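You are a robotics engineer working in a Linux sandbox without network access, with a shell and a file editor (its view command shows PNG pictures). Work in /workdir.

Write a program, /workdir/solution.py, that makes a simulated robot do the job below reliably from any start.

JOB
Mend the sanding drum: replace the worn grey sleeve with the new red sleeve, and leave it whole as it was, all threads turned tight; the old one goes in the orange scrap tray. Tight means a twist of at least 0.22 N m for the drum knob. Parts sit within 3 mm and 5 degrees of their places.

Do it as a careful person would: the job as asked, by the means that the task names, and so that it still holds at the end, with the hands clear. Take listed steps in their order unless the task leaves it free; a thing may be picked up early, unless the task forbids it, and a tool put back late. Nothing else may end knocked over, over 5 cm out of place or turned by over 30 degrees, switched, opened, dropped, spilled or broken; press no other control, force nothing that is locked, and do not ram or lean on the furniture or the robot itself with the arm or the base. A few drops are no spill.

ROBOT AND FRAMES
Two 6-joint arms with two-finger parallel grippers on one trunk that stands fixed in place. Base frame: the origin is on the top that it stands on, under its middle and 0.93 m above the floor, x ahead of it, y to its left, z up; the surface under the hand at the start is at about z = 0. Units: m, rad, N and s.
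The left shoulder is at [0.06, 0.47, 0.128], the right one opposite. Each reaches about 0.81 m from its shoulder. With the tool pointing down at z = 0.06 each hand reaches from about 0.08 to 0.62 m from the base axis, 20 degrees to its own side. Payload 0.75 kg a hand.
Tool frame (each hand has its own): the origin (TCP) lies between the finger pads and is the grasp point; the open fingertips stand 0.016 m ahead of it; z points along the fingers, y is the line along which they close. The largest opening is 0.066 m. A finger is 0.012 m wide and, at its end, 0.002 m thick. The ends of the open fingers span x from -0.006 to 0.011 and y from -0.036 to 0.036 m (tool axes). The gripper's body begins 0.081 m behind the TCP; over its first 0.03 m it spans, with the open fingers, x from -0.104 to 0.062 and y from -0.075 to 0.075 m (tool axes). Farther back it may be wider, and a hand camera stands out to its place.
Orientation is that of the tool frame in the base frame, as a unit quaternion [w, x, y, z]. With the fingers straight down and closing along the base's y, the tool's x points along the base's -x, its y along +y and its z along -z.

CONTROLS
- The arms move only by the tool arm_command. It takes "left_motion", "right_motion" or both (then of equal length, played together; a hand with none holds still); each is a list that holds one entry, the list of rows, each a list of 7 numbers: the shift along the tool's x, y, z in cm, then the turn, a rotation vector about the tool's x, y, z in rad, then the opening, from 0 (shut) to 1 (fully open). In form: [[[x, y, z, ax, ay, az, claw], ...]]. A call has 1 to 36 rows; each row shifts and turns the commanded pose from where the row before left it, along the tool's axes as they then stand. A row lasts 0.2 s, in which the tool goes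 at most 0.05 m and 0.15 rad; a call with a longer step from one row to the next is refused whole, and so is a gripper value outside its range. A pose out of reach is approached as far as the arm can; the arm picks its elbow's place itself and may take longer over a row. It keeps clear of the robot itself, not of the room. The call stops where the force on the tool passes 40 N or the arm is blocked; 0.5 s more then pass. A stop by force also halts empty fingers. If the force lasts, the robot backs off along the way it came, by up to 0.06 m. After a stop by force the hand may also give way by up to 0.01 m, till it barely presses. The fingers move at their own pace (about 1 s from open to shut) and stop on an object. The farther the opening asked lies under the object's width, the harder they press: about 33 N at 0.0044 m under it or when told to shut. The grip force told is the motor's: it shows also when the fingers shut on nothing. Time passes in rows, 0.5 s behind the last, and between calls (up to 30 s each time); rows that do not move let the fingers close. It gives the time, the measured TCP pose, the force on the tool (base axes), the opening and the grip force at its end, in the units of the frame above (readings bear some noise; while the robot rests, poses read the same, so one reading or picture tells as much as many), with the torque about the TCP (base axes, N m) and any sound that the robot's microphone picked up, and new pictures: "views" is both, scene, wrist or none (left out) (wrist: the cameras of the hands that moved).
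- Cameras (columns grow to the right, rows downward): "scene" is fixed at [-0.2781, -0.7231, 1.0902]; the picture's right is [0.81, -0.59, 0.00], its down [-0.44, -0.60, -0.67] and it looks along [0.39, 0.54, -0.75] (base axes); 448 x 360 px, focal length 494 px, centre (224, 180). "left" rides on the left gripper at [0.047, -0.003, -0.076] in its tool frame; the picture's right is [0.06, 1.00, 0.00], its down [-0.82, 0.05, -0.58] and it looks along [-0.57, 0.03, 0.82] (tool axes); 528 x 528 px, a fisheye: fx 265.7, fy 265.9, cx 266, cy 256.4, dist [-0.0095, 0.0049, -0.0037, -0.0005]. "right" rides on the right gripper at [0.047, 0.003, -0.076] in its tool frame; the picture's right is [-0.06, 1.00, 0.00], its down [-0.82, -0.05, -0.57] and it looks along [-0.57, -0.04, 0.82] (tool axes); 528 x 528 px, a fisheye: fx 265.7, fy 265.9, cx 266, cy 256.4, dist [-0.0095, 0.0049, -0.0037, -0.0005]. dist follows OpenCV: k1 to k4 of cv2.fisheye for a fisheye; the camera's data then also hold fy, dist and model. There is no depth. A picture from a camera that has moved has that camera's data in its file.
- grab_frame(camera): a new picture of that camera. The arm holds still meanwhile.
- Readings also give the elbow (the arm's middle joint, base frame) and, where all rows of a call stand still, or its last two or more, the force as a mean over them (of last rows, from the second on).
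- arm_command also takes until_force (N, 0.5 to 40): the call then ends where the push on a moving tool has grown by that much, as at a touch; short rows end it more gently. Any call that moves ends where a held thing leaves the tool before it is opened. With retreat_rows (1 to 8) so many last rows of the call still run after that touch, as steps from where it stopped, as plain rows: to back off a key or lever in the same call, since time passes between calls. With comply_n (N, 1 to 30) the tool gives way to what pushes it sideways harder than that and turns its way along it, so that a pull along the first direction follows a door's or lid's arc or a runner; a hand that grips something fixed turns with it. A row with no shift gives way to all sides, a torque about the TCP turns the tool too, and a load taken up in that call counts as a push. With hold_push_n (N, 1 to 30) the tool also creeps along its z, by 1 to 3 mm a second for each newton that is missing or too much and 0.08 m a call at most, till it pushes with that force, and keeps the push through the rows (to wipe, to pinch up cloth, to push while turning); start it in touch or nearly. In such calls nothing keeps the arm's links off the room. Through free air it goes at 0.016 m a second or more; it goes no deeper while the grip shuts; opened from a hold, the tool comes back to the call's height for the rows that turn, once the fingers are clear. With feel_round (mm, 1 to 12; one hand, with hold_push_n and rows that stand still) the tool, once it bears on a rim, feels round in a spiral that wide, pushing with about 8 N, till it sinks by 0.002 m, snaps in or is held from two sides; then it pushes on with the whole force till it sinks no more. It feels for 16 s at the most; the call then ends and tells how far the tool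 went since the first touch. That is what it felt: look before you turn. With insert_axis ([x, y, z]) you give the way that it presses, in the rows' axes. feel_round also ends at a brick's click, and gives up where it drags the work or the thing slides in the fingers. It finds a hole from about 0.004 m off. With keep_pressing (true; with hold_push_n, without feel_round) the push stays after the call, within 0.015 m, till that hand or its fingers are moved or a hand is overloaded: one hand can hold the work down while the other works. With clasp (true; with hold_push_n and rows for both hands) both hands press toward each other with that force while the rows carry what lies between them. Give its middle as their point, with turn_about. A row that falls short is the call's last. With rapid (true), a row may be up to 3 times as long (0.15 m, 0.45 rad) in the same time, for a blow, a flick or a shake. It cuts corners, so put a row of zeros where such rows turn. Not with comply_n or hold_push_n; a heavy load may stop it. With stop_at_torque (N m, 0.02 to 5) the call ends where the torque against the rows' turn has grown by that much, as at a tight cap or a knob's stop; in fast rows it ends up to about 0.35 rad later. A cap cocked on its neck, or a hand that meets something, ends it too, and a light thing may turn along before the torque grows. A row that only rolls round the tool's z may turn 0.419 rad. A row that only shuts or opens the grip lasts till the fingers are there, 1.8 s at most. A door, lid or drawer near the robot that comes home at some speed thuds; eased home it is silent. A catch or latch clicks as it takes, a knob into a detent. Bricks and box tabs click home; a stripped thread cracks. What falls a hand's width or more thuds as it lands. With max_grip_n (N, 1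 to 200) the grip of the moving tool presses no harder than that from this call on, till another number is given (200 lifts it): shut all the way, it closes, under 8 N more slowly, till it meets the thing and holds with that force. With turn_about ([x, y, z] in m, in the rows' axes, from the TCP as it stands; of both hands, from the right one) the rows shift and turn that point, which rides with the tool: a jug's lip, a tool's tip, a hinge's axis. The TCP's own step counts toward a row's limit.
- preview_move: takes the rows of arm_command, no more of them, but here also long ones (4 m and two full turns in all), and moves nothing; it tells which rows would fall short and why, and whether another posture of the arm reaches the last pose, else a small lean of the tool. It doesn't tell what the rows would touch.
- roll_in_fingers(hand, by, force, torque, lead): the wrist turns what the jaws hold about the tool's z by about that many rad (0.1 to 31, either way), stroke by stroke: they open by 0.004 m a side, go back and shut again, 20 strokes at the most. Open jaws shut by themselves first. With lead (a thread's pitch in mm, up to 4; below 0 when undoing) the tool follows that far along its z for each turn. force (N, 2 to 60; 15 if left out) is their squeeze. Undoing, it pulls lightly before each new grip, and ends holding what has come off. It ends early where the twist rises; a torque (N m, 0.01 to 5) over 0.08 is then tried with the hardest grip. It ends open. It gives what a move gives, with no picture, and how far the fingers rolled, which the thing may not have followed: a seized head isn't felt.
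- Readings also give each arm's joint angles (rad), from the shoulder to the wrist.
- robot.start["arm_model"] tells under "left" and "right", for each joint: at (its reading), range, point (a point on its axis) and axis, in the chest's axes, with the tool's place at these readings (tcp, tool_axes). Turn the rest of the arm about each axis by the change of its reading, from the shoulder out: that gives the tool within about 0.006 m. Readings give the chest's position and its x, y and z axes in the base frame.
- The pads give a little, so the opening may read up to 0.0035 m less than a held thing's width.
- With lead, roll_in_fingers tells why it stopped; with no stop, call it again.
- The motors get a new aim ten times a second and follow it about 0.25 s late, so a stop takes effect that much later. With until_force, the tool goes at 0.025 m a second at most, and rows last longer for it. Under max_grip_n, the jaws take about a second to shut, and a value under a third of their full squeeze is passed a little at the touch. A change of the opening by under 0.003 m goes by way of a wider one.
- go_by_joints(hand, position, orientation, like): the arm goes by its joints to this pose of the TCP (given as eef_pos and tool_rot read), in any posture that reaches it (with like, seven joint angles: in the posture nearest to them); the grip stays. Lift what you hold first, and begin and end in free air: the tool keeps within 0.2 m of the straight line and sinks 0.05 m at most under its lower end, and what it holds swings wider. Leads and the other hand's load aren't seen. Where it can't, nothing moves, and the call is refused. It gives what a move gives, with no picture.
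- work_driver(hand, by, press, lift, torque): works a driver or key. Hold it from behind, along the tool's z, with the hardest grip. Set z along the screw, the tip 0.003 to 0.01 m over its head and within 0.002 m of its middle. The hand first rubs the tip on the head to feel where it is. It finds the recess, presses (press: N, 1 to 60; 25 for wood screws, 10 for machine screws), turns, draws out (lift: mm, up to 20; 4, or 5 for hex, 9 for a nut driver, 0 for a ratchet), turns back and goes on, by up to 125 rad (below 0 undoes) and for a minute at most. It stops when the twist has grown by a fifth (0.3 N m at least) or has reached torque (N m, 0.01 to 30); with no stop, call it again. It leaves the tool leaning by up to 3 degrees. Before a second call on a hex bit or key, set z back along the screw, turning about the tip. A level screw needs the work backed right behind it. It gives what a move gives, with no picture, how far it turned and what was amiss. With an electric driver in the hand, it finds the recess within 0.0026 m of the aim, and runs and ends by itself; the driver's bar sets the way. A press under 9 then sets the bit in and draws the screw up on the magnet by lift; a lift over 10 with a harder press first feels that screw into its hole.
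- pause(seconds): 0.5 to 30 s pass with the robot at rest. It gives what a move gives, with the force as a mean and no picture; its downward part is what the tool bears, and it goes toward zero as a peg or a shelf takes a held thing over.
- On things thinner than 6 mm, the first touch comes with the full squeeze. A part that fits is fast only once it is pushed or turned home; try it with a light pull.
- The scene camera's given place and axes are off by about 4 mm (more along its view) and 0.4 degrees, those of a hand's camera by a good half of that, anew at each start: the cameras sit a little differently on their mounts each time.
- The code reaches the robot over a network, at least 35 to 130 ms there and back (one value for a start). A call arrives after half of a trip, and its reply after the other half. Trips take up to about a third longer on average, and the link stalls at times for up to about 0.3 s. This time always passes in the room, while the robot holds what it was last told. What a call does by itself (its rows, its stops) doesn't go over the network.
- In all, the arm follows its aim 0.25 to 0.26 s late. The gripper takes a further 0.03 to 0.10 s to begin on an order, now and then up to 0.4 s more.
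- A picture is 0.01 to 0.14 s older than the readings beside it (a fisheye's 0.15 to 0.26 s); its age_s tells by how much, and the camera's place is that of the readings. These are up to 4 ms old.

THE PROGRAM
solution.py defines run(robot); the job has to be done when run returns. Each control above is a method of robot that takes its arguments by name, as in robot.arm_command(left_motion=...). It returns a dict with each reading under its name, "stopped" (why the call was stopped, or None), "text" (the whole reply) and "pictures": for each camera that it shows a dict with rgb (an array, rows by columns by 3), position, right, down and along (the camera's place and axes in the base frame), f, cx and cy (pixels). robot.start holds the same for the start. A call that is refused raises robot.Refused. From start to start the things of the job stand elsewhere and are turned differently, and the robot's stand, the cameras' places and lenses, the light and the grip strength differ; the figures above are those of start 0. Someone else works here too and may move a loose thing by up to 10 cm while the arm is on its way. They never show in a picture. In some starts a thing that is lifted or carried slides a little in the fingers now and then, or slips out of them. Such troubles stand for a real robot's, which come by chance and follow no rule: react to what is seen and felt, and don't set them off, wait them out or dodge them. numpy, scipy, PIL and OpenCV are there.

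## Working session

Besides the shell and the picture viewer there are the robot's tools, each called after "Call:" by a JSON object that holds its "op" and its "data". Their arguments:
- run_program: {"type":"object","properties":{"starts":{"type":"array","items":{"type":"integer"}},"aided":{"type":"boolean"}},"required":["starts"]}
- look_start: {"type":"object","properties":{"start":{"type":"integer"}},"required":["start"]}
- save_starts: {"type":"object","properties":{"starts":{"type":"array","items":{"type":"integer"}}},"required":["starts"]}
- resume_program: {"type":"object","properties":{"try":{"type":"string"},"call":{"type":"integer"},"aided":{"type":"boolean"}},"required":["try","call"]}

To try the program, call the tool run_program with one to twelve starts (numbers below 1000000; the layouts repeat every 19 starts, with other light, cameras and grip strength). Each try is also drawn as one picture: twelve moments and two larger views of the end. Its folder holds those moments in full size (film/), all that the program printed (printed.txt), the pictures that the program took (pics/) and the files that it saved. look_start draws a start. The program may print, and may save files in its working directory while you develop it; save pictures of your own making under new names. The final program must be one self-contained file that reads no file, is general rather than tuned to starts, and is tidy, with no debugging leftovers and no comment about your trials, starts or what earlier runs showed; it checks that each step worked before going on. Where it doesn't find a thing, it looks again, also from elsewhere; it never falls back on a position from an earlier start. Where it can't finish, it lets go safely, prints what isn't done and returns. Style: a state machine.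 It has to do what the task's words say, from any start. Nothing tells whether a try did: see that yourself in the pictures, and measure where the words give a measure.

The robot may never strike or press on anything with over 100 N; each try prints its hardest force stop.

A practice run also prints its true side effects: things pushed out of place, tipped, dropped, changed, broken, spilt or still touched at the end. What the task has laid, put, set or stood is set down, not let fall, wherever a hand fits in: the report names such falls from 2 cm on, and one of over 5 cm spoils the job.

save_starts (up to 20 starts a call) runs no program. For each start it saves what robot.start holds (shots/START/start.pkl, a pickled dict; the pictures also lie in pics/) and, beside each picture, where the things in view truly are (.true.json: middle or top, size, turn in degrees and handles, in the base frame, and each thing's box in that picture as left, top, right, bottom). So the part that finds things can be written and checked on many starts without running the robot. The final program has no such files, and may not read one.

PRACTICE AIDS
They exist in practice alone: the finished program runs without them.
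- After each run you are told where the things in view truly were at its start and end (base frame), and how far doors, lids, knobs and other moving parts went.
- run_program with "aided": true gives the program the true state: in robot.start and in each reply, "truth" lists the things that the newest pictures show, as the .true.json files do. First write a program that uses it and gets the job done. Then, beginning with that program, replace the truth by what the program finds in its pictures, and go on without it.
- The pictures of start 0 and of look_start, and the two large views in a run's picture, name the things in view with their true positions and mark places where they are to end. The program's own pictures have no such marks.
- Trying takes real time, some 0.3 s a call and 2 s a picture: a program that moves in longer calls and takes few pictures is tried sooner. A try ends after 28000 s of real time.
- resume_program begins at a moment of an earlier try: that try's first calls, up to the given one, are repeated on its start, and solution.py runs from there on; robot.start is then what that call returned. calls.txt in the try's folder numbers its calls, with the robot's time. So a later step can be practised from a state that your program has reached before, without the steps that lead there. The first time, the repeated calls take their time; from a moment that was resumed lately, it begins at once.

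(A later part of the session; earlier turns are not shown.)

```bash
cd /workdir && cat src/2_shape.py
```

```text
# ---------------------------------------------------------------- parts

def loop(radius, z, count=48):
    """Points and tangents of a level ring; radius may be a function of the angle."""
    a = np.arange(count) * 2 * np.pi / count + np.array([[0], [1e-3]])
    r = radius(a) if callable(radius) else radius
    P = np.stack([r * np.cos(a), r * np.sin(a), np.full(a.shape, z)], -1)
    return P[0], unit(P[1] - P[0])


class Shape:
    """A thing that is round about its z axis, the origin in the middle of its underside (given in mm).

    rings:  (radius, z, side) of its edges; side is 1 or -1 where only the near or far half shows
    solids: (inner radius, outer radius, z from, z to, has a smooth side) of its bulk
    paint:  (radius, z, colour) of rings on its surface, the telling colour first
    period: the turn after which its outline repeats, if that is not a circle
    """

    def __init__(self, rings=(), solids=(), paint=(), period=0.0):
        self.rings, self.solids, self.paint, self.period = list(rings), list(solids), list(paint), period
        self.height = max(s[3] for s in self.solids) / 1000
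        self.middle = UP * self.height / 2
        self.dots = np.array([loop(r, z, 24)[0] / 1000 for r, z, _ in self.paint]).reshape(-1, 3)
        self.tints = np.repeat([name for _, _, name in self.paint], 24)

    def carrying(self, other, z):
        z *= 1000
        return Shape(self.rings + [(r, h + z, side) for r, h, side in other.rings],
                     self.solids + [(a, b, lo + z, hi + z, side) for a, b, lo, hi, side in other.solids],
                     self.paint + [(r, h + z, name) for r, h, name in other.paint if name != 'tan'])

    def hides(self, X, eye):
        """Whether the part stands between the eye and the points X (all in its own frame)."""
        X = X * 1000
        d = eye * 1000 - X
        d[:, 2] += 1e-9
        nearest = -(X[:, :2] * d[:, :2]).sum(1) / ((d[:, :2] ** 2).sum(1) + 1e-12)
        hidden = np.zeros(len(X), bool)
        for inner, outer, lo, hi, _ in self.solids:
            a, b = np.sort([(lo + 0.3 - X[:, 2]) / d[:, 2], (hi - 0.3 - X[:, 2]) / d[:, 2]], 0).clip(0, 1)
            r = [np.linalg.norm(X[:, :2] + s[:, None] * d[:, :2], axis=1) for s in (a, b, nearest.clip(a, b))]
            hidden |= (b > a) & (r[2] < outer - 0.4) & (np.maximum(r[0], r[1]) > inner + 0.4)
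        return hidden

    def slivers(self, eye):
        """Which dots of paint lie on a sleeve's wall that is seen too steeply to show its colour."""
        sight = eye - self.dots
        breadth = (unit(self.dots * [1, 1, 0]) * sight).sum(1) / (sight * sight).sum(1)
        return np.isin(self.tints, SLEEVES) & (breadth < 0.7)

    def edges(self, eye):
        """Points and tangents of the edges and outlines that face the eye."""
        parts = []
        for r, z, side in self.rings:
            P, T = loop(r, z, 72 if callable(r) else int(np.clip(2.5 * r, 24, 72)))
            keep = side * (np.cross(T, UP) * (eye * 1000 - P)).sum(1) >= 0
            parts.append((P[keep], T[keep]))
        bearing, distance = np.arctan2(eye[1], eye[0]), np.hypot(*eye[:2]) * 1000
        for _, r, lo, hi, side in self.solids:
            if side and distance > 1.3 * r:
                z = np.linspace(lo, hi, int((hi - lo) / 5) + 2)[1:-1, None]
                for a in bearing + np.array([1, -1]) * np.arccos(r / distance):
                    parts.append((z * UP + [r * np.cos(a), r * np.sin(a), 0], np.tile(UP, (len(z), 1))))
        P, T = (np.concatenate(x) for x in zip(*parts))
        return P / 1000, T


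def star(a):
    return 19.0 - 2.3 * np.cos(6 * a)


def oblong(length, width):
    return lambda a: ((np.cos(a) / length) ** 16 + (np.sin(a) / width) ** 16) ** (-1 / 16)


def sleeve(colour):
    return Shape(rings=[(25.7, 38, 0), (23.8, 38, 0), (25.7, 0, 1), (23.8, 0, -1)],
                 solids=[(23.8, 25.7, 0, 38, True)],
                 paint=[(25.7, 12, colour), (25.7, 26, colour), (23.8, 12, 'tan'), (23.8, 28, 'tan')])


SLEEVES = ('grey', 'red', 'yellow')
SHAPES = {
    'stand': Shape(rings=[(62, 0, 1), (61.8, 14.5, 0), (25.4, 35, 1)],
                   solids=[(0, 62, 0, 14.5, False), (0, 25.4, 32, 147, False)],
                   paint=[(57, 15, 'blue'), (44, 15, 'blue'), (33, 15, 'blue')]),
    'tray': Shape(rings=[(oblong(60, 50), 27, 0), (oblong(58, 48), 2, 1)],
                  solids=[(0, 46, 0, 4, False)],
                  paint=[(oblong(57, 47), 27, 'orange'), (oblong(54, 44), 2, 'orange'),
                         (oblong(64, 54), 27, 'not orange'), (oblong(63, 53), 0, 'not orange')], period=np.pi),
    **{colour: sleeve(colour) for colour in SLEEVES},
    'washer': Shape(rings=[(25.6, 2.4, -1), (25.5, 0, 1), (12.5, 12.2, 0), (4.4, 12, 0), (4.4, 0, -1)],
                    solids=[(4.4, 25.5, 0, 2.4, False), (4.4, 12.5, 2.4, 12, False)],
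                    paint=[(21, 2.4, 'steel'), (17, 2.4, 'steel'), (9, 12, 'steel')]),
    'knob': Shape(rings=[(star, 21, -1), (star, 13, 1), (5.9, 23, 0), (4.2, 23, 0)],
                  solids=[(4, 11, 0, 12, False), (4, 16.7, 12, 23, False)],
                  paint=[(13, 23, 'black'), (9, 23, 'black'), (5, 23, 'brass')], period=np.pi / 3),
}
SCRAP = Shape(SHAPES['grey'].rings, SHAPES['grey'].solids,           # a sleeve in the tray takes on its hue
              paint=[(24.7, 38, 'warm tan'), (23.8, 31, 'warm tan'), (33, 0, 'shaded orange')])
BARE_STAND = Shape(rings=[(62, 0, 1), (61.8, 14.5, 0), (25.4, 35, 0), (21.2, 112, -1), (3.8, 135, 0)],
                   solids=[(0, 62, 0, 14.5, False), (0, 25.4, 32, 35, False), (0, 22.3, 35, 111, True),
                           (0, 4, 111, 135, True)],
                   paint=[(55, 15, 'blue'), (44, 15, 'blue'), (22.3, 55, 'black'), (22.3, 95, 'black'),
                          (14, 112, 'black')])
KNOB_ROOM = Shape(solids=[(0, 11, 0, 12, False), (0, 21.5, 12, 31, False)])
SEATS = (0.036, 0.074, 0.112, 0.124)    # heights of the parts on the stand, from the lowest up
CORE_TOP, STUD_TOP = 0.112, 0.135
TRAY_FLOOR = 0.004


def entry_of(name):
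    """The height on the stand at which a part begins to slide on."""
    return CORE_TOP if name in SLEEVES else STUD_TOP


def drum(stack):
    """The stand with these parts on it. The knob, whose height and turn vary, only hides."""
    shape = BARE_STAND
    for name, seat in zip(stack, SEATS):
        shape = shape.carrying(KNOB_ROOM if name == 'knob' else SHAPES[name], seat)
    return shape


class Sighting:
    """A shape at a pose (p, R), compared with one view. Other sightings may hide a part of it."""

    def __init__(self, view, shape, p, R=np.eye(3), behind=()):
        self.view, self.shape, self.behind = view, shape, behind
        self.p, self.R = np.array(p, float), R
        self.agree = 0.0                # share of the visible edges that the fit explains

    @property
    def middle(self):
        return self.p + self.R @ self.shape.middle

    def on_axis(self, z):
        return self.p + self.R[:, 2] * z

    def eye(self):
        return (self.view.t - self.p) @ self.R

    def visible(self, local):
        X = local @ self.R.T + self.p
        seen = self.view.shows(X) & ~self.shape.hides(local, self.eye())
        for other in self.behind:
            seen &= ~other.shape.hides((X - other.p) @ other.R, other.eye())
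        return seen

    def edges(self):
        P, T = self.shape.edges(self.eye())
        seen = self.visible(P)
        return P[seen], T[seen]

    def exposed(self):
        """The share of its edges that neither other things nor the picture's border cut off."""
        P, _ = self.shape.edges(self.eye())
        return self.visible(P).sum() / max(np.sum(~self.shape.hides(P, self.eye())), 1)

    def search(self, shifts, turns, sigma, axes=np.eye(3)):
        """The best fit that starts from here or from one of these shifts and turns about the middle."""
        ranked = []
        for turn in turns:
            R = rot(turn) @ self.R
            p = self.middle - R @ self.shape.middle
            turned = Sighting(self.view, self.shape, p, R, self.behind)
            P, T = turned.edges()
            if len(P) >= 20:
                P, T = (x[::len(P) // 100 + 1] @ R.T for x in (P, T))
                _, n = self.view.normals(P + p, T)
                score = self.view.edge_score(self.view.project(P + (p + shifts)[:, None]), n).mean(1)
                score += turned.match(shifts)
                ranked.append((score.max(), p + shifts[score.argmax()], R))
        ranked.sort(key=lambda row: -row[0])
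        starts = [row[1:] for row in ranked[:3]] + [(self.p, self.R)]
        fits = [Sighting(self.view, self.shape, p, R, self.behind).refine(sigma, axes) for p, R in starts]
        return max(fits, key=Sighting.score)

    def search_level(self, half, heights=(0.0,), turn=np.pi):
        """The best fit of a thing that rests about here: up to half away, at one of the heights, and turned."""
        step = 0.007 * np.linalg.norm(self.view.t - self.middle)
        turn = min(turn, self.shape.period / 2)
        return self.search(grid(span(half, step), span(half, step), heights), np.outer(span(turn, 0.12), UP),
                           [0.004, 0.004, 0.001, 0.004, 0.004, 0.1 if turn else 1e-4])

    def refine(self, sigma, axes=np.eye(3)):
        """Fit the pose to the edges; sigma tells how far it may go along and about the axes."""
        centre, R0 = self.middle, self.R
        x = np.zeros(6)

        def pose(x):
            R = rot(axes @ x[3:]) @ R0
            return centre + axes @ x[:3] - R @ self.shape.middle, R

        def residual(d):
            p, R = pose(x + d)
            return ((self.view.project(P[good] @ R.T + p) - seen[good]) * n[good]).sum(1)

        for reach, scale in ((4, 2), (3, 1), (2, 0.7)):
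            P, T = self.edges()
            if len(P) < 20:
                return self
            uv, n = self.view.normals(P @ self.R.T + self.p, T @ self.R.T)
            offset, good = self.view.nearest_edges(uv, n, reach)
            seen = uv + offset[:, None] * n
            for _ in range(3):
                d, r = robust_step(residual, x, sigma, scale)
                x = x + d
            self.p, self.R = pose(x)
        self.agree = np.sum(np.abs(r) < 1.0) / len(P)
        return self

    def paint(self, shifts):
        """Where its dots of paint that are in sight fall in the picture after each shift, and their colours."""
        seen = self.visible(self.shape.dots) & ~self.shape.slivers(self.eye())
        uv = self.view.project(self.shape.dots[seen] @ self.R.T + (self.p + shifts)[:, None])
        return uv, self.shape.tints[seen]

    def colours(self, shifts=np.zeros((1, 3))):
        """For each colour of the shape that is in sight, how well the picture matches it after each shift."""
        uv, names = self.paint(shifts)
        return {name: self.view.sample(self.view.colour(name), uv[:, names == name]).mean(1)
                for name in dict.fromkeys(names) if np.sum(names == name) > 3}

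    def looks(self, *colours):
        """Which of these colours the picture shows most where the telling colour should be."""
        uv, names = self.paint(np.zeros((1, 3)))
        uv = uv[0, names == self.shape.tints[0]]
        return max(colours, key=lambda colour: self.view.sample(self.view.colour(colour), uv).sum())

    def match(self, shifts=np.zeros((1, 3))):
        """How well its colours match as a whole after each shift, from 0 to 1."""
        found = list(self.colours(shifts).values())
        return np.exp(np.log(np.add(found, 0.01)).mean(0)) if found else np.zeros(len(shifts))

    def telling(self):
        """Whether the colour that tells it from the other things is in sight."""
        return self.shape.tints[0] in self.colours()

    def score(self):
        return self.agree + self.match()[0]

    def sure(self, least=0.92):
        telling = self.colours().get(self.shape.tints[0], [1.0])[0]
        return self.agree > least / 2 and self.score() > least and self.match()[0] > 0.15 and telling > 0.2


def find(view, shape, spots, behind=(), R=np.eye(3)):
    """Sightings of a shape near any of the spots, the best first: by colour, then by outline."""
    shifts = grid(span(0.018, 0.006), span(0.018, 0.006), [0.0])
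    tiles = [Sighting(view, shape, p, R, behind) for p in spots[view.shows(spots)]]
    tiles = [tile for tile in tiles if tile.telling()]
    if not tiles:
        return []
    places = np.concatenate([tile.p + shifts for tile in tiles])
    scores = np.concatenate([tile.match(shifts) for tile in tiles])
    fits = []
    while len(fits) < 5 and scores.max() > max([0.1] + [fit.match()[0] / 2 for fit in fits if fit.sure()]):
        best = places[scores.argmax()]
        scores[apart(places, best) < 0.03] = 0
        fits.append(Sighting(view, shape, best, R, behind).search_level(0.016))
    fits = [fit for fit in fits if fit.exposed() > 0.75 and fit.telling() and fit.sure(1.15)]
    return sorted(fits, key=lambda fit: -fit.score())
```

```bash
cd /workdir && cat src/3_arm.py src/4_plan.py
```

```text
# ---------------------------------------------------------------- arms

class Trouble(Exception):
    """A step did not go as it should."""


class Arm:
    """One arm and its camera. Its true pose is the pose read plus an offset that the pictures measure."""

    JOINTS = [0, 1, 3, 4, 5, 6]
    TRAIL = np.array([0.004, 0.021, 0.006, 0.004, 0.005, 0.004])   # of each joint behind its aim
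    STRETCH = 0.599                     # longest way from shoulder to wrist that is used
    ROLL_LIMIT = 2.95
    WIDEST = 0.066

    def __init__(self, robot, side):
        self.robot, self.side = robot, side
        self.sign = 1 if side == 'left' else -1
        model, chest = robot.start['arm_model'][side], np.array(robot.start['chest position'])
        at, axes, points = (np.array(model[key])[self.JOINTS] for key in ('at', 'axis', 'point'))
        self.tcp, self.tool = model['tcp'] + chest, orthonormal(np.transpose(model['tool_axes']))
        self.senses = np.r_[np.ones(5), -np.sign(axes[5] @ self.tool[:, 2])]     # both last joints count alike
        self.zero, self.axes, self.points = at * self.senses, unit(axes) * self.senses[:, None], points + chest
        self.shoulder, self.wrist = self.points[1], (self.points[4] - self.tcp) @ self.tool
        self.read(robot.start)
        self.aim, self.trail, self.claw = self.q, self.TRAIL, 1.0
        self.shift, self.twist = np.zeros(3), np.zeros(3)          # the offset, in the arm's upright plane
        self.mounts, self.located_at = [], None

    def read(self, reply):
        self.q = np.array(reply[self.side + '_joint angles'])[self.JOINTS] * self.senses
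        self.read_p = np.array(reply[self.side + '_eef_pos'])
        self.read_R = Rotation.from_quat(np.roll(reply[self.side + '_tool_rot'], -1)).as_matrix()
        self.opening = reply[self.side + '_opening']
        self.torque = abs(np.dot(reply[self.side + '_torque'], self.read_R[:, 2]))

    def bearing(self, p):
        return np.arctan2(p[..., 1] - self.shoulder[1], p[..., 0] - self.shoulder[0])

    def plane(self, p):
        return rot(UP * self.bearing(p))

    @property
    def p(self):
        return self.read_p + self.plane(self.read_p) @ self.shift

    @property
    def R(self):
        return rot(self.plane(self.read_p) @ self.twist) @ self.read_R

    # kinematics

    def forward(self, q):
        """The tool's pose and the Jacobian at these joint angles."""
        R, t, axes, points = np.eye(3), np.zeros(3), [], []
        for axis, point, angle in zip(self.axes, self.points, q - self.zero):
            axes.append(R @ axis)
            points.append(R @ point + t)
            turn = rot(axis * angle)
            t, R = t + R @ (point - turn @ point), R @ turn
        p, axes = R @ self.tcp + t, np.array(axes)
        return p, R @ self.tool, np.vstack([np.cross(axes, p - points).T, axes.T])

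    def inverse(self, p, R, q):
        for _ in range(40):
            now_p, now_R, J = self.forward(q)
            error = np.r_[p - now_p, rotvec(R @ now_R.T)]
            if np.abs(error).max() < 1e-5:
                return q
            step = np.linalg.solve(J.T @ J + 1e-6 * np.eye(6), J.T @ error)
            q = q + step * min(1, 0.3 / np.abs(step).max())
            q[2] = max(q[2], 0.1)
        raise Trouble('a pose is out of reach')

    def spare(self, p, R):
        """How much farther the arm could stretch at this pose (or at these points)."""
        plane = self.plane(p.reshape(-1, 3).mean(0))
        wrist = p - plane @ self.shift + rot(-plane @ self.twist) @ R @ self.wrist
        return self.STRETCH - np.linalg.norm(wrist - self.shoulder, axis=-1)

    def joints_for(self, p, R, q):
        """Joint angles near q for a true pose; where the arm is too short, the tool leans outward."""
        plane = self.plane(p)
        for lean in np.arange(0, 0.9, 0.005):
            leaning = rot(-plane[:, 1] * lean) @ R
            if self.spare(p, leaning) >= 0:
                break
        model_p, model_R, _ = self.forward(self.q)
        return self.inverse(p - plane @ self.shift + model_p - self.read_p,
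                            rot(-plane @ self.twist) @ leaning @ self.read_R.T @ model_R, q)

    # motion

    def send(self, rows, **options):
        """Play rows of shifts and turns; returns why the arm stopped short, or None."""
        for first in range(0, len(rows), 36):
            motion = [[*map(float, row), self.claw] for row in rows[first:first + 36]]
            reply = self.robot.arm_command(**{self.side + '_motion': [motion]}, **options)
            self.read(reply)
            if reply['stopped']:
                self.aim = self.q
                return reply['stopped']
        return None

    def move(self, *poses, step=0.025, touching=False):
        """Go through these poses in straight lines; with touching, something may end the move early."""
        path, p0, R0 = [self.q], self.p, self.R
        for p, R in poses:
            M = R0.T @ R
            roll = np.arctan2(M[1, 0] - M[0, 1], M[0, 0] + M[1, 1])
            swing = rotvec(M @ rot(-UP * roll))
            last_joint = path[-1][5] - roll - self.bearing(p) + self.bearing(p0)
            roll += last_joint - wrap(last_joint)
            n = int(max(np.linalg.norm(p - p0) / step, np.hypot(np.linalg.norm(swing), roll) / 0.12)) + 1
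            for u in np.r_[np.arange(1, n), [n - 0.4, n - 0.12, n] if n > 2 else n] / n:
                path.append(self.joints_for(p0 + (p - p0) * u, R0 @ rot(swing * u) @ rot(UP * roll * u), path[-1]))
            p0, R0 = p, R
        self.follow(path[1:], touching)

    def follow(self, path, touching):
        """Lead each joint along the path by as much as its friction will hold it back."""
        start = reached = self.q
        before = lead = self.aim - self.q
        way, run, aims = np.zeros(6), np.zeros(6), [self.aim]
        for q in path:
            moves = np.abs(q - reached) > 0.0012
            new_way = np.where(moves, np.sign(q - reached), way)
            run = np.where(new_way == way, run, 0) + np.abs(q - reached) * moves
            way, reached = new_way, np.where(moves, q, reached)
            lead = np.where(moves, way * self.trail, lead)
            aims.append(reached + lead)
        poses, rows = [self.forward(q)[:2] for q in aims], []
        for (a, A), (b, B) in zip(poses, poses[1:]):
            turn = rotvec(A.T @ B)
            n = int(max(np.linalg.norm(b - a) / 0.048, np.linalg.norm(turn) / 0.148)) + 1
            rows += [np.r_[(b - a) @ A @ rot(turn * k / n) * 100, turn] / n for k in range(n)]
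        stopped = self.send(rows + [np.zeros(6)])
        if stopped and not touching:
            raise Trouble(f'the {self.side} arm stopped: {stopped}')
        lead = np.zeros(6) if stopped else aims[-1] - self.q
        if not touching:
            slid = (run > 0.006) & (np.abs(self.q - start) > 0.002)
            learnt = np.clip(self.trail + 0.25 * (way * lead - self.trail), 0.5 * self.TRAIL, 1.8 * self.TRAIL)
            self.trail = np.where(slid & (way * before < -0.6 * self.trail), learnt, self.trail)
            lead = np.where(slid, way * self.trail, np.clip(lead, -self.trail, self.trail))
        self.aim = self.q + lead

    def settle(self, p, R, within=0.0007, tries=5):
        """Correct the pose in small moves till the readings agree with it."""
        for _ in range(tries):
            turn = np.linalg.norm(rotvec(self.R @ R.T)) if self.spare(p, R) > 0 else 0
            if apart(self.p, p) < within and abs(self.p[2] - p[2]) < max(within, 0.0015) and turn < 0.015:
                return
            self.move((p, R), step=0.01)

    def roll(self, angle, step=0.4, **options):
        """Turn about the fingers, clockwise seen from behind them; returns why it stopped short, or None."""
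        n = int(abs(angle) / step) + 1
        self.aim = self.aim - [0, 0, 0, 0, 0, angle]
        return self.send([np.r_[np.zeros(5), angle / n]] * n + [np.zeros(6)], **options)

    def wait(self, rows=3):
        self.send([np.zeros(6)] * rows)

    def jaws(self, width):
        self.claw = min(width / self.WIDEST, 1.0)
        self.wait()
        if self.opening < width - 0.003:
            self.wait()
        self.aim = self.q + np.clip(self.aim - self.q, -self.trail, self.trail)

    # camera

    def snap(self):
        return self.robot.grab_frame(camera=self.side)['pictures'][self.side]

    def calibrate(self, picture):
        """Find how the camera sits on the hand; the fingers must be open and empty."""
        self.mounts.append(View(picture).fit_mount(self.read_p, self.read_R, self.opening))
        best = max(quality for _, _, quality in self.mounts)
        good = [(t, R) for t, R, quality in self.mounts if quality > best - 0.1]
        self.mount_t = np.median([t for t, _ in good], 0)
        self.mount_R = orthonormal(np.median([R for _, R in good], 0))

    def view_from(self, picture, p, R, opening):
        view = View(picture)
        view.t, view.R = p + R @ self.mount_t, R @ self.mount_R
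        view.hide_fingers(p, R, opening)
        return view

    def tool_in(self, view):
        R = view.R @ self.mount_R.T
        return view.t - R @ self.mount_t, R

    def adopt(self, view, read_p, read_R):
        """Take the offset from a located view and the readings that went with it."""
        (p, R), plane = self.tool_in(view), self.plane(read_p)
        self.shift, self.twist = (p - read_p) @ plane, rotvec(R @ read_R.T) @ plane
        self.located_at = read_p

    def look(self, board):
        """A new view, located against the board; the arm's offset is renewed from it."""
        picture = self.snap()
        view = self.view_from(picture, self.p, self.R, self.opening)
        guess = view.t, view.R
        doubt = 0.008 + 0.1 * np.linalg.norm(self.read_p - self.located_at)
        if board.locate(view, min(doubt, 0.04)) >= 25:
            self.adopt(view, self.read_p, self.read_R)
        else:
            view.t, view.R = guess
        return view


# ---------------------------------------------------------------- where and how to take hold

PINCH = np.array([0.002, 0.0, 0.012])   # the point of the tool that goes onto a part's axis
TRAVEL_Z = 0.215                        # the hand clears the drum here, also with a sleeve in it

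# For each part: height of the pinch point, its width in the fingers, and the opening to come and go with.
Hold = namedtuple('Hold', 'height width opening')
HOLDS = {**dict.fromkeys(SLEEVES, Hold(0.027, 0.0495, 0.066)),
         'washer': Hold(0.0105, 0.024, 0.042), 'knob': Hold(0.017, 0.0345, 0.056)}

# One carrying of a part: the arm, its lean, its yaw at both ends, and where to ('stand', 'tray' or a point).
Leg = namedtuple('Leg', 'cost arm lean yaw_from yaw_to to')

HAND = np.concatenate([
    grid([-0.003, 0.008], [-0.036, 0.036], [0.017]),
    grid([-0.014, 0.015], [-0.049, 0.049], [-0.015]),
    grid([-0.026, 0.021], [-0.065, -0.035, 0.035, 0.065], [-0.046]),
    grid([0.03, 0.065], [-0.02, 0.02], [-0.06]),
    grid(np.linspace(-0.104, 0.062, 7), np.linspace(-0.075, 0.075, 6), [-0.081])])


def grasp_point(name, p, R):
    """Where the TCP must be, with the tool turned as R, to hold the part that stands at p."""
    return p + UP * HOLDS[name].height - R @ (PINCH * [name != 'knob', 1, 1])


class Planner:
    """Chooses the arm, the hold and any stop on the way for carrying one part."""

    YAWS = np.radians(np.arange(-120, 121, 15))
    BLOCKS = {'stand': ((0.062, 0.015), (0.027, 0.15)), 'tray': ((0.072, 0.028),),
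              'washer': ((0.026, 0.012),), 'knob': ((0.022, 0.023),),
              **dict.fromkeys(SLEEVES, ((0.026, 0.038),))}         # radius and height

    def __init__(self, arms, board, things, name):
        self.arms, self.board, self.name = arms, board, name
        self.things = {key: pose[0] for key, pose in things.items() if key != name}
        self.leans = (0.0, 0.15, 0.3, 0.45, 0.6) if name in SLEEVES else (0.0, 0.15, 0.3)
        spots = board.spots(0.02, 0.04)
        room = {'stand': 0.11, 'tray': 0.115}
        self.spots = spots[np.all([apart(spots, p) > room.get(key, 0.085) for key, p in self.things.items()], 0)]

    def clearance(self, tcps, R, within):
        """The hand's least distance from the other things, the robot's mast and what stands behind the board."""
        X = tcps[:, None] + HAND @ R.T
        beyond = (X - self.board.p) @ self.board.R[:, 1] * np.sign(self.board.R[0, 1]) - BOARD_HALF[1]
        gaps = [apart(X, np.zeros(2)) - 0.045, 0.02 + 0.55 * X[..., 2] - beyond]
        gaps += [np.maximum(apart(X, p) - radius, X[..., 2] - p[2] - height)
                 for key, p in self.things.items() if key != within for radius, height in self.BLOCKS[key]]
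        return np.min(gaps, (0, 2))

    def costs(self, points, within=None):
        """For each arm and lean: the cost of holding the part at each of the points, and the best yaw."""
        table = {}
        for lean in self.leans:
            rows = {arm: [] for arm in self.arms}
            for yaw in self.YAWS:
                R = down(yaw, lean)
                tcps = grasp_point(self.name, points, R)
                gap = self.clearance(tcps, R, within)
                common = 3 * lean + 0.4 * abs(yaw) + 40 * np.maximum(0.025 - gap, 0) + 100 * (gap < 0.003)
                for arm in self.arms:
                    if within == 'stand':
                        spare = arm.spare(at_height(tcps[0], 0.17)[None], R)
                        cost = common + 5 * lean + 100 * (lean > (0.3 if self.name in SLEEVES else 0))
                    else:
                        spare = arm.spare(tcps + UP * 0.03, R)
                        cost = common + 100 * (spare < 0.005)
                    rows[arm].append(cost + 50 * np.maximum(0.025 - spare, 0)
                                     + 100 * (np.abs(wrap(yaw - arm.bearing(points))) > 2.4))
            for arm in self.arms:
                table[arm, lean] = np.min(rows[arm], 0), self.YAWS[np.argmin(rows[arm], 0)]
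        return table

    def route(self, source, goal, direct=True, held=None):
        """The first leg of the best way; source and goal are each a point and the thing it lies within.

        Without direct, the part is to wait on the board first. held is the arm and lean that have it now.
        """
        start, end = (self.costs(p[None], within) for p, within in (source, goal))
        if held:
            start = {held: ([0.0], [0.0])}
        legs = [Leg(start[key][0][0] + end[key][0][0], *key, start[key][1][0], end[key][1][0], goal[1])
                for key in start if direct]
        if len(self.spots) and min([leg.cost for leg in legs] + [np.inf]) > 2:
            stop = self.costs(self.spots)
            onward = np.min([stop[key][0] + end[key][0] for key in end], 0) + 2 + apart(self.spots, goal[0])
            if not direct:
                onward = onward - 1.5 * np.minimum(np.abs(self.spots[:, 1]), 0.2)
            for key in start:
                cost = start[key][0][0] + stop[key][0] + onward
                k = cost.argmin()
                legs.append(Leg(cost[k], *key, start[key][1][0], stop[key][1][k], self.spots[k]))
        best = min(legs, key=lambda leg: leg.cost, default=None)
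        if best is None or best.cost > 90:
            raise Trouble(f'there is no way to carry the {self.name}')
        return best
```

```bash
cd /workdir && sed -n 1,330p src/5_job.py
```

```text
# ---------------------------------------------------------------- the job

HOME = np.array([0.33, 0.45, 0.23])     # of the left hand; the right one's is opposite
FIRST_LOOKS = ((0.26, 0.16), (0.34, 0.13))
FURTHER_LOOKS = ((0.2, 0.3), (0.42, 0.3))

SPANNER = 0.0362                        # opening that drives the knob's flats without dragging the stand
STROKE_START = 2.43                     # last joint's angle that leaves room for five sixths of a turn
LOOSE_RISE = 0.0061                     # the knob stands this far over its seat in the thread's first turn
SNUG_RISE = 0.0012                      # and this far when a stroke may bring it onto the washer
TWIST_ENOUGH, TWIST_AMPLE = 0.38, 0.58  # as read, with the wrist's friction; more would turn the stand
MOST_TROUBLES = 20


def headroom(p):
    """How high the hand may go here: things hang from the wall over the sides of the bench."""
    return 0.29 if abs(p[1]) < 0.26 else 0.24


class Job:
    """The state machine. A state is a method that does one step, checks it and returns the next state."""

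    def __init__(self, robot):
        self.robot = robot
        self.arms = [Arm(robot, side) for side in ('left', 'right')]
        self.arm = self.arms[0]         # the arm at work
        self.board = None
        self.things = {}                # pose of the stand, the tray and each part that is off the stand
        self.missed = {}                # where a thing was not seen while a part was being handled
        self.stack = self.wanted = None  # parts on the stand from below: now, and at the end
        self.part = self.leg = None     # what is being carried, and how
        self.grip = None                # its pose in the tool frame while the fingers hold it
        self.put_R = None               # how the tool is turned to put it down
        self.tight = False
        self.strokes = self.steps = self.troubles = 0
        self.failures = Trouble, robot.Refused, ValueError

    def run(self):
        state = self.find_board
        while state:
            try:
                state = state()
            except self.failures as trouble:
                print(f'Trouble in {state.__name__}: {trouble}')
                self.troubles += 1
                state = self.recover if self.troubles <= MOST_TROUBLES else self.give_up

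    # ------------------------------------------------------------ moving about

    def travel(self, arm, p, R):
        """To a height that is clear above and below, across, and on to the pose."""
        top = min(headroom(arm.p), headroom(p))
        poses = [(at_height(q, np.clip(q[2], TRAVEL_Z, top)), S) for q, S in ((arm.p, arm.R), (p, R))
                 if not TRAVEL_Z - 0.01 < q[2] < top + 0.01]
        arm.move(*poses, (p, R), step=0.012 if self.grip and arm is self.arm else 0.03)

    def go_home(self, arm):
        home = HOME * [1, arm.sign, 1]
        if np.linalg.norm(arm.p - home) > 0.03:
            self.travel(arm, home, down(0))

    def go_home_all(self):
        for arm in sorted(self.arms, key=lambda arm: arm is not self.arm):
            self.go_home(arm)

    def use(self, arm):
        """Put this arm to work, and the other out of its way."""
        self.go_home(self.arms[arm is self.arms[0]])
        self.arm = arm

    def pose_to_put(self, p, R):
        """The tool's pose near R that sets the held part upright on the point p."""
        local_p, local_R = self.grip
        axis = R @ local_R[:, 2]
        R = rot(unit(np.cross(axis, UP)) * np.arccos(np.clip(axis[2], -1, 1))) @ R
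        return p - R @ local_p, R

    def let_go(self):
        self.arm.jaws(HOLDS[self.part].opening)
        self.grip = None

    # ------------------------------------------------------------ seeing

    def look(self):
        return self.arm.look(self.board)

    def shape(self, name):
        if name == 'grey' and self.scrapped():
            return SCRAP
        if name != 'stand' or self.stack is None:
            return SHAPES[name]
        return drum([part for part in self.stack if not (self.grip and part == self.part == 'knob')])

    def expect(self, view, name, front=()):
        """The thing at its last known pose, with what may hide it."""
        if name != 'stand' and 'stand' in self.things:
            front = [*front, self.expect(view, 'stand')]
        return Sighting(view, self.shape(name), *self.things.get(name, (np.zeros(3), np.eye(3))), front)

    def in_tray(self, p):
        tray_p, tray_R = self.things.get('tray', (UP * np.nan, np.eye(3)))
        return bool(np.all(np.abs((p - tray_p) @ tray_R)[:2] < [0.04, 0.03]))

    def ground(self, p):
        """The point under p on the board or on the table."""
        return at_height(p, MAT_Z * (self.board.margin(p) > 0))

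    def note(self, name, p, R):
        floor = self.things['tray'][0][2] + TRAY_FLOOR if name != 'tray' and self.in_tray(p) else self.ground(p)[2]
        self.things[name] = at_height(p, floor), rot(UP * np.arctan2(R[1, 0], R[0, 0]))

    def search(self, view, name, front, beyond):
        """The thing anywhere on the board, or so far beyond it, where no other thing is; or None."""
        behind = self.expect(view, name, front).behind
        taken = [(p, 0.07 if key == 'stand' else 0.035) for key, (p, _) in self.things.items()
                 if key != name and 'tray' not in (key, name)]
        spots = np.array([self.ground(p) for p in self.board.spots(0.035, -beyond)])
        fits = []
        if name == 'grey' and 'tray' in self.things:
            floor = self.things['tray'][0] + grid([-0.017, 0.017], [-0.017, 0.017], [TRAY_FLOOR])
            fits = [fit for fit in find(view, SCRAP, floor, behind) if self.in_tray(fit.p)]
        for fit in fits or find(view, SHAPES[name], spots, behind):
            if all(apart(fit.p, p) > room for p, room in taken):
                self.note(name, fit.p, fit.R)
                return fit
        return None

    def track(self, view, name, front=(), heights=(0.0,)):
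        """The thing at about its last place, which is noted anew; if it is gone it is forgotten."""
        expected = self.expect(view, name, front)
        fit = expected.search_level(0.006, heights, turn=0.12)
        if not fit.sure(1.15) or apart(fit.p, expected.p) > 0.005:
            fit = max(fit, expected.search_level(0.016, heights, turn=0.5), key=Sighting.score)
        unmoved = fit.agree > 0.68 and fit.match()[0] > 0.05 and apart(fit.p, expected.p) < 0.005
        if not (unmoved or fit.sure()):
            del self.things[name]
            return None
        self.note(name, fit.p, fit.R)
        return fit

    def sight(self, view, name, front=(), heights=(0.0,)):
        fit = self.track(view, name, front, heights)
        if fit is None:
            raise Trouble(f'the {name} is not where it was')
        return fit

    def look_round(self, view, near, front=()):
        """See that the things around a point are in their places, but for one just missed and found there."""
        for name, (p, R) in list(self.things.items()):
            in_sight = apart(p, near) < 0.2 and self.expect(view, name, front).exposed() > 0.7
            if in_sight and not self.track(view, name, front):
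                before, self.missed[name, self.part] = self.missed.get((name, self.part)), p
                if before is None or apart(before, p) > 0.01:
                    raise Trouble(f'the {name} is not where it was')
                self.things[name] = p, R

    def knob_on(self, stand):
        """The knob on the stand, and how far it stands over its seat; None if it is not there."""
        guess = Sighting(stand.view, SHAPES['knob'], stand.on_axis(SEATS[3] + 0.004))
        fit = guess.search(grid(span(0.001, 0.0005), span(0.001, 0.0005), span(0.006, 0.0015)),
                           np.outer(span(0.5, 0.1), UP), [0.0005, 0.0005, 0.004, 0.01, 0.01, 0.1])
        return (fit, fit.p[2] - self.things['stand'][0][2] - SEATS[3]) if fit.sure() else (None, None)

    def sight_part(self, view):
        """Where the part to be taken stands, on the board or on the stand, and how it is turned."""
        if self.part not in self.stack:
            fit = self.sight(view, self.part)
            return at_height(fit.p, self.things[self.part][0][2]), fit.R
        stand = self.sight(view, 'stand')
        seat = at_height(stand.on_axis(SEATS[self.stack.index(self.part)]), self.place_of(self.part)[0][2])
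        if self.part != 'knob':
            return seat, np.eye(3)
        knob, rise = self.knob_on(stand)
        if knob is None:
            raise Trouble('the knob is not on the stand')
        return seat + UP * rise, knob.R

    def see_held(self, view):
        """The part in the fingers; its pose in the tool frame is noted."""
        arm, shape = self.arm, SHAPES[self.part]
        if abs(arm.opening - HOLDS[self.part].width) > 0.007:
            raise Trouble(f'the {self.part} has left the fingers')
        core = [Sighting(view, BARE_STAND, self.things['stand'][0])] if 'stand' in self.things else []
        guess = Sighting(view, shape, arm.p + arm.R @ self.grip[0], arm.R @ self.grip[1], core)
        sight_axes = arm.R @ rot([0, -0.46, 0])
        sigma = [0.004, 0.001, 0.004, 0.02, 0.15, 0.1 if shape.period else 1e-4]
        fit = Sighting(view, shape, guess.p, guess.R, core).refine(sigma, arm.R)
        for far, enough in ((1, 0.9), (2.5, 0.62)):
            if fit.agree < enough:
                shifts = grid(span(0.007 * far, 0.0006), span(0.0006, 0.0006), span(0.008 * far, 0.002))
                turns = np.outer(span(0.24 * far, 0.06), arm.R[:, 1])
                other = guess.search(shifts @ sight_axes.T, turns, sigma, arm.R)
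                fit = other if other.agree > fit.agree + 0.04 else fit
        if fit.agree < 0.62:
            raise Trouble(f'the {self.part} does not sit right in the fingers')
        self.grip = (fit.p - arm.p) @ arm.R, arm.R.T @ fit.R
        return fit

    def held_over_stand(self, heights=(0.0,)):
        """The stand, and where the held part's underside is from the middle of the stand's foot."""
        view = self.look()
        held = self.see_held(view)
        stand = self.sight(view, 'stand', [held], heights)
        height = held.p[2] - stand.p[2]
        return stand, held.p - stand.on_axis(height) + UP * height

    # ------------------------------------------------------------ states: finding things

    def find_board(self):
        """Look from above with both hands, and fix the board where the two arms agree it is."""
        shots = []
        for arm in self.arms:
            arm.calibrate(self.robot.start['pictures'][arm.side])
        for looks in (FIRST_LOOKS, FURTHER_LOOKS):
            for arm in self.arms:
                self.use(arm)
                arm.jaws(arm.WIDEST)
                for x, y in looks:
                    self.travel(arm, np.array([x, y * arm.sign, headroom((x, y))]), down(0))
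                    picture = arm.snap()
                    arm.calibrate(picture)
                    shots.append((arm, picture, arm.read_p, arm.read_R, arm.opening))

            def locate_all(board):
                views = [arm.view_from(*shot) for arm, *shot in shots]
                return np.array([board.locate(view, 0.07) for view in views]), views, board

            boards = [board for arm, *shot in shots for board in Board.search(arm.view_from(*shot))[:2]]
            counts, views, board = max(map(locate_all, boards), key=lambda found: found[0].sum())
            good = np.flatnonzero(counts > 140)
            if {shots[k][0] for k in good} == set(self.arms):
                break
        else:
            raise Trouble('the kit board is not in sight')
        seen = np.array([complex(*shots[k][0].tool_in(views[k])[0][:2]) for k in good])
        read = np.array([complex(*shots[k][2][:2]) for k in good])
        turn = np.angle(np.vdot(seen - seen.mean(), read - read.mean()))
        centre = read.mean() + (complex(*board.p[:2]) - seen.mean()) * np.exp(1j * turn)
        counts, views, self.board = locate_all(Board(centre.real, centre.imag, board.yaw + turn))
        for k in good[np.argsort(counts[good])]:
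            shots[k][0].adopt(views[k], *shots[k][2:4])
        return self.survey

    def overviews(self):
        """Views from several places above the board, by each hand in turn or by the one that holds a part."""
        for x, y in ((-0.01, 0.15), (0.09, 0.17), (-0.08, 0.1), (0.02, 0.3), (0.0, 0.02)):
            for arm in [self.arm] if self.grip else sorted(self.arms, key=lambda arm: arm is not self.arm):
                self.use(arm)
                p = max(self.board.p[0] + x, 0.19), self.board.p[1] + y * arm.sign
                self.travel(arm, at_height(p, headroom(p)), down(0, self.leg.lean if self.grip else 0))
                view = self.look()
                yield view, [self.see_held(view)] if self.grip else []

    def read_stack(self, stand):
        """The parts on the stand, from below."""
        view, stack = stand.view, []
        for seat in SEATS[:2]:
            colour = Sighting(view, SHAPES['grey'], stand.on_axis(seat)).looks('black', *SLEEVES)
            if colour == 'black':
                return stack
            stack.append(colour)
        stand = Sighting(view, drum(stack), self.things['stand'][0]).search_level(0.003)
        if self.knob_on(stand)[0]:
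            return stack + ['washer', 'knob']
        top = Sighting(view, SHAPES['washer'], stand.on_axis(SEATS[2])).looks('black', 'steel')
        return stack + ['washer'] * (top == 'steel')

    def survey(self):
        """Find the stand, what is on it, the tray and all loose parts."""
        stack_read = bool(self.grip)
        for count, (view, front) in enumerate(chain(self.overviews(), self.overviews())):
            beyond = 0.01 if count < 2 else 0.1
            if not stack_read:
                stand = self.search(view, 'stand', front, beyond)
                if not (stand and 0.11 < apart(stand.p, view.t) < 0.25 and stand.exposed() > 0.9):
                    continue
                stack = self.read_stack(stand)
                if self.wanted is None and sorted(stack) != ['grey', 'knob', 'washer', 'yellow']:
                    continue
                self.stack, stack_read = stack, True
                self.wanted = self.wanted or [name.replace('grey', 'red') for name in stack]
            loose = [name for name in SHAPES if name not in self.stack + [self.part] * bool(self.grip)]
            self.things = {name: self.things[name] for name in loose if name in self.things}
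            for name in list(self.things):
                if self.expect(view, name, front).exposed() > 0.7:
                    self.track(view, name, front)
            if all([self.search(view, name, front, beyond) for name in loose if name not in self.things]):
                return self.plan
        print('Not all things are in sight.')
        return self.give_up

    # ------------------------------------------------------------ states: carrying parts

    def scrapped(self):
        return 'grey' in self.things and self.in_tray(self.things['grey'][0])

    def place_of(self, name):
        """A part's place, and the thing that it lies within."""
        if name in self.stack:
            return self.things['stand'][0] + UP * SEATS[self.stack.index(name)], 'stand'
        return self.things[name][0], None

    def plan(self):
        """Choose the next part and its way: down to the worn sleeve, that into the tray, then up again."""
        self.steps += 1
        if self.steps > 60:
            return self.give_up
        level = len(self.stack)
        in_order = self.stack == self.wanted[:level]
        if not self.grip:
            if not in_order:
                self.part = self.stack[-1]
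            elif not self.scrapped():
                self.part = 'grey'
            elif level < len(self.wanted):
                self.part = self.wanted[level]
            elif self.tight:
                return self.inspect
            else:
                self.part = 'knob'
        name = self.part
        if name == 'grey':
            goal = self.things['tray'][0], 'tray'
        else:
            goal = self.things['stand'][0] + UP * SEATS[self.wanted.index(name)], 'stand'
        direct = name == 'grey' or (in_order and self.scrapped() and self.wanted.index(name) in (level, level - 1))
        planner = Planner(self.arms, self.board, self.things, name)
        if self.grip:
```

```bash
cd /workdir && sed -n 331,640p src/5_job.py
```

```text
            self.leg = planner.route(goal, goal, direct, (self.arm, self.leg.lean))
            return self.deliver
        self.leg = planner.route(self.place_of(name), goal, direct)
        self.use(self.leg.arm)
        self.strokes = 0
        if name == 'knob' and name in self.stack:
            return self.screw if in_order else self.unscrew
        return self.fetch

    def come_over(self, R):
        """Bring the open hand high over the part, and see that all is still where it was."""
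        self.arm.jaws(HOLDS[self.part].opening)
        place = self.place_of(self.part)[0]
        self.travel(self.arm, at_height(grasp_point(self.part, place, R), TRAVEL_Z), R)
        self.look_round(self.look(), place)

    def close_in(self, R):
        """Lower the open fingers to just over the part, look again, and go down round it."""
        arm, name = self.arm, self.part
        place = self.place_of(name)[0]
        over = UP * (SHAPES[name].height - HOLDS[name].height + 0.013 + 0.008 * (name == 'knob' and name in self.stack))
        arm.move((grasp_point(name, place, R) + over, R))
        p, turned = self.sight_part(self.look())
        if name == 'knob':
            R = self.square_to(turned, R)
        goal = grasp_point(name, p, R)
        arm.settle(goal + over - UP * 0.002, R, within=0.002, tries=3)
        arm.move((goal, R), step=0.006)
        arm.settle(goal, R, within=0.001)
        if abs(arm.p[2] - goal[2]) > 0.004:
            raise Trouble(f'the fingers do not get down round the {name}')
        return p, turned

    @staticmethod
    def square_to(knob_R, R):
        """The tool's turn near R at which the fingers meet two flats of the knob."""
        return rot(UP * wrap(np.arctan2(knob_R[1, 0], knob_R[0, 0]) - yaw_of(R), np.pi / 3)) @ R

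    def take_hold(self, p, turned):
        """Shut the fingers on the part that stands at p."""
        arm = self.arm
        arm.jaws(0)
        if abs(arm.opening - HOLDS[self.part].width) > 0.004:
            raise Trouble(f'the fingers have missed the {self.part}')
        local_p = (p - arm.p) @ arm.R
        local_R = arm.R.T @ turned
        self.grip = local_p - [0, (local_p + local_R @ SHAPES[self.part].middle)[1], 0], local_R

    def fetch(self):
        R = down(self.leg.yaw_from, self.leg.lean)
        self.come_over(R)
        self.take_hold(*self.close_in(R))
        return self.lift

    def lift(self):
        """Raise the part straight up, off the stand or the board, and see that it has come along."""
        arm, name = self.arm, self.part
        if name in self.stack:
            clear = self.things['stand'][0][2] + entry_of(name) + 0.003
            self.stack, self.tight = self.stack[:-1], False
        else:
            clear = self.things.pop(name)[0][2] + 0.008
        p, R = arm.p, arm.R
        for _ in range(3):
            arm.move((at_height(p, clear + 0.01 - (R @ self.grip[0])[2]), R), step=0.005)
            if self.see_held(self.look()).p[2] > clear:
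                return self.deliver
        raise Trouble(f'the {name} does not come up')

    def target(self):
        to = self.leg.to
        return self.things[to][0] + UP * TRAY_FLOOR * (to == 'tray') if isinstance(to, str) else to

    def deliver(self):
        """Carry the part to high over its place, and see that the place is as it was."""
        place = self.target()
        p, R = self.pose_to_put(place, down(self.leg.yaw_to, self.leg.lean))
        if self.part == 'knob' and self.bound_for('stand'):
            p, R = self.pose_to_put(place, down(self.arm.bearing(place) + STROKE_START))
        self.travel(self.arm, at_height(p, TRAVEL_Z), R)
        view = self.look()
        self.look_round(view, place, [self.see_held(view)])
        self.put_R = R
        return self.fit if self.bound_for('stand') else self.set_down

    def bound_for(self, name):
        return isinstance(self.leg.to, str) and self.leg.to == name

    def lower_and_release(self, place):
        arm = self.arm
        arm.settle(*self.pose_to_put(place + UP * 0.008, self.put_R), within=0.004, tries=2)
        p, R = self.pose_to_put(place, self.put_R)
        for beyond in (0.001, 0.004):
            if arm.p[2] > p[2] + 0.003:
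                arm.move((at_height(arm.p, p[2] - beyond), R), step=0.003, touching=True)
        self.note(self.part, arm.p + arm.R @ self.grip[0], arm.R @ self.grip[1])
        self.let_go()
        arm.move((arm.p + UP * 0.06, arm.R), step=0.012)

    def set_down(self):
        """Stand the part on the board or in the tray, and see that it stands there."""
        place = self.target()
        self.arm.move(self.pose_to_put(place + UP * 0.015, self.put_R), step=0.012)
        self.see_held(self.look())
        self.lower_and_release(place)
        self.sight(self.look(), self.part)
        return self.plan

    def fit(self):
        """Line the part up with the stand's axis and slide it down to its seat."""
        arm, name = self.arm, self.part
        entry = entry_of(name)
        within = 0.0013 if name in SLEEVES else 0.0007
        hover = self.pose_to_put(self.things['stand'][0] + UP * (entry + 0.005), self.put_R)
        for _ in range(5):
            arm.move((hover[0] + UP * 0.002, hover[1]), step=0.008)
            for _ in range(4):
                arm.settle(*hover, within=within)
                stand, offset = self.held_over_stand()
                hover = self.pose_to_put(stand.on_axis(entry + 0.003), self.put_R)
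                upright = tilt_of(arm.R @ self.grip[1]) < 0.04 or arm.spare(*hover) < 0
                if np.hypot(*offset[:2]) < 1.3 * within and offset[2] < entry + 0.006 and upright:
                    break
            arm.move((at_height(arm.p, hover[0][2] - 0.0105), hover[1]), step=0.002, touching=True)
            stand, offset = self.held_over_stand()
            if offset[2] < entry - (0.002 if name == 'knob' else 0.0035):
                break
        else:
            raise Trouble(f'the {name} does not go onto the stand')
        if name == 'knob':
            self.stack = self.stack + [name]
            self.strokes = 0
            return self.screw
        seat, beyond = SEATS[len(self.stack)], 0.001
        for allowed in (0.003, 0.0045, 0.006):
            arm.move(self.pose_to_put(stand.on_axis(seat - beyond), self.put_R), step=0.004, touching=True)
            stand, offset = self.held_over_stand()
            if offset[2] < seat + allowed:
                break
            beyond = min(beyond + offset[2] - seat, 0.008)
        else:
            raise Trouble(f'the {name} does not go down to its seat')
        self.stack = self.stack + [name]
        self.let_go()
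        arm.move((at_height(arm.p, TRAVEL_Z), arm.R), step=0.012)
        self.sight(self.look(), 'stand')
        return self.plan

    # ------------------------------------------------------------ states: the knob

    def centre_on_knob(self, within):
        """Look, and set the open fingers square round the knob; returns its pose."""
        arm = self.arm
        p, turned = self.sight_part(self.look())
        R = down(yaw_of(arm.R))
        R = self.square_to(turned, R) if within < 0.001 else R
        arm.settle(grasp_point('knob', p, R), R, within)
        return p, turned

    def reach_knob(self, way):
        """Set the open fingers round the knob, wound back to turn it that way; returns its pose and rise."""
        arm = self.arm
        self.strokes += 1
        if self.strokes > 24:
            raise Trouble('the knob turns without end')
        seat = self.place_of('knob')[0]
        if apart(arm.p, seat) > 0.015 or arm.p[2] > seat[2] + 0.045:
            self.come_over(down(0))
            arm.roll(arm.q[5] - way * STROKE_START)
            p, turned = self.close_in(down(yaw_of(arm.R)))
        else:
            self.let_go()
            self.centre_on_knob(0.003)
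            arm.roll(arm.q[5] - way * STROKE_START)
            p, turned = self.centre_on_knob(0.0008)
        return p, turned, p[2] - seat[2]

    def bear_down(self, p, turned):
        """Hold the knob firmly and lean on it a little, so that the thread takes and the stand stays put."""
        self.take_hold(p, turned)
        self.arm.move((self.arm.p - UP * 0.0025, self.arm.R), step=0.002, touching=True)

    def unscrew(self):
        """One stroke that undoes the knob; at the thread's end with a firm hold and a try to lift it."""
        arm = self.arm
        p, turned, rise = self.reach_knob(-1)
        last = rise > LOOSE_RISE - 0.0015 * (self.strokes > 8)
        if last or rise < SNUG_RISE and self.strokes > 3:
            self.take_hold(p, turned)
        else:
            arm.jaws(SPANNER)
        if arm.roll(arm.q[5] - arm.ROLL_LIMIT, step=0.3, stop_at_torque=0.7) or not last:
            return self.unscrew
        low = arm.p, arm.R
        arm.move((arm.p + UP * 0.008, arm.R), step=0.002, touching=True)
        if self.held_over_stand(heights=(0, 0.004, 0.008))[1][2] > SEATS[3] + 0.0105:
            return self.lift
        arm.move(low, step=0.002, touching=True)
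        return self.unscrew

    def screw(self):
        """One stroke that runs the knob down, with a firm hold at the thread's start and near the seat."""
        arm = self.arm
        if not self.grip or arm.q[5] < 0:
            p, turned, rise = self.reach_knob(1)
            if rise > 0.004 and self.strokes > 8:
                self.strokes = 0
                return self.unscrew
            if SNUG_RISE < rise < LOOSE_RISE:
                arm.jaws(SPANNER)
            else:
                self.bear_down(p, turned)
        stopped = arm.roll(arm.q[5] + arm.ROLL_LIMIT, step=0.3, stop_at_torque=0.22)
        return self.tighten if stopped or arm.torque > 0.2 else self.screw

    def tighten(self):
        """Turn the seated knob on in small steps till the twist is well over what is asked."""
        arm = self.arm
        p, turned, rise = self.reach_knob(1)
        if rise > SNUG_RISE:
            return self.screw
        self.bear_down(p, turned)
        width, loaded, slipping = arm.opening, 0, False
        while arm.q[5] > 0.3 - arm.ROLL_LIMIT and not self.tight and not slipping:
            stopped = arm.roll(0.25 if arm.torque < 0.15 else 0.1, step=0.06)
            loaded += arm.torque > TWIST_ENOUGH
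            slipping = stopped or arm.opening > width + 0.002
            self.tight = arm.torque > TWIST_AMPLE or loaded >= (1 if slipping else 4)
        self.let_go()
        return self.plan if self.tight else self.tighten

    # ------------------------------------------------------------ states: the end

    def inspect(self):
        """See that the drum is whole with its knob down, and that the worn sleeve is in the tray."""
        arm = self.arm
        arm.move((at_height(arm.p, TRAVEL_Z), arm.R), step=0.012)
        knob, rise = self.knob_on(self.sight(self.look(), 'stand'))
        if knob is None or rise > 0.0025:
            self.tight = False
            raise Trouble('the knob is not down on its seat')
        for view, _ in self.overviews():
            if min(self.expect(view, name).exposed() for name in ('tray', 'grey')) > 0.8:
                self.sight(view, 'tray')
                self.sight(view, 'grey')
                break
        return self.finish if self.scrapped() else self.plan

    def finish(self):
        self.go_home_all()
        print('Done: the drum has its new sleeve, the knob is tight and the worn sleeve is in the tray.')

    def get_clear(self):
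        """Let go of all but a part that is being carried, and go straight up."""
        arm = self.arm
        if self.part and (not self.grip or self.part in self.stack or arm.opening < 0.01):
            self.let_go()
        arm.move((at_height(arm.p, TRAVEL_Z), arm.R), step=0.008)

    def put_aside(self):
        """Set down on a free spot whatever the hand holds."""
        if self.grip:
            here = self.ground(self.arm.p), None
            planner = Planner(self.arms, self.board, self.things, self.part)
            leg = planner.route(here, here, False, (self.arm, self.leg.lean))
            p, self.put_R = self.pose_to_put(leg.to + UP * 0.03, down(leg.yaw_to, leg.lean))
            self.travel(self.arm, p, self.put_R)
            self.lower_and_release(leg.to)

    def recover(self):
        """Get clear, put down a part that sits badly in the fingers, and take stock anew."""
        if self.board is None:
            return self.find_board
        self.get_clear()
        if self.grip:
            try:
                self.see_held(self.look())
            except Trouble:
                self.get_clear()
                self.put_aside()
        return self.survey

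    def give_up(self):
        """Put down what is held, get the hands clear and tell what is left to do."""
        for step in (self.get_clear, self.put_aside, self.go_home_all):
            try:
                step()
            except self.failures as trouble:
                print(f'Trouble in {step.__name__}: {trouble}')
        stack = self.stack or []
        left = [f'put the {name} on the drum' for name in self.wanted or ['red'] if name not in stack]
        left += ['tighten the knob'] * (not self.tight) + ['put the grey in the tray'] * (not self.scrapped())
        print('Not done:', '; '.join(left) or 'the last check')


def run(robot):
    Job(robot).run()
```

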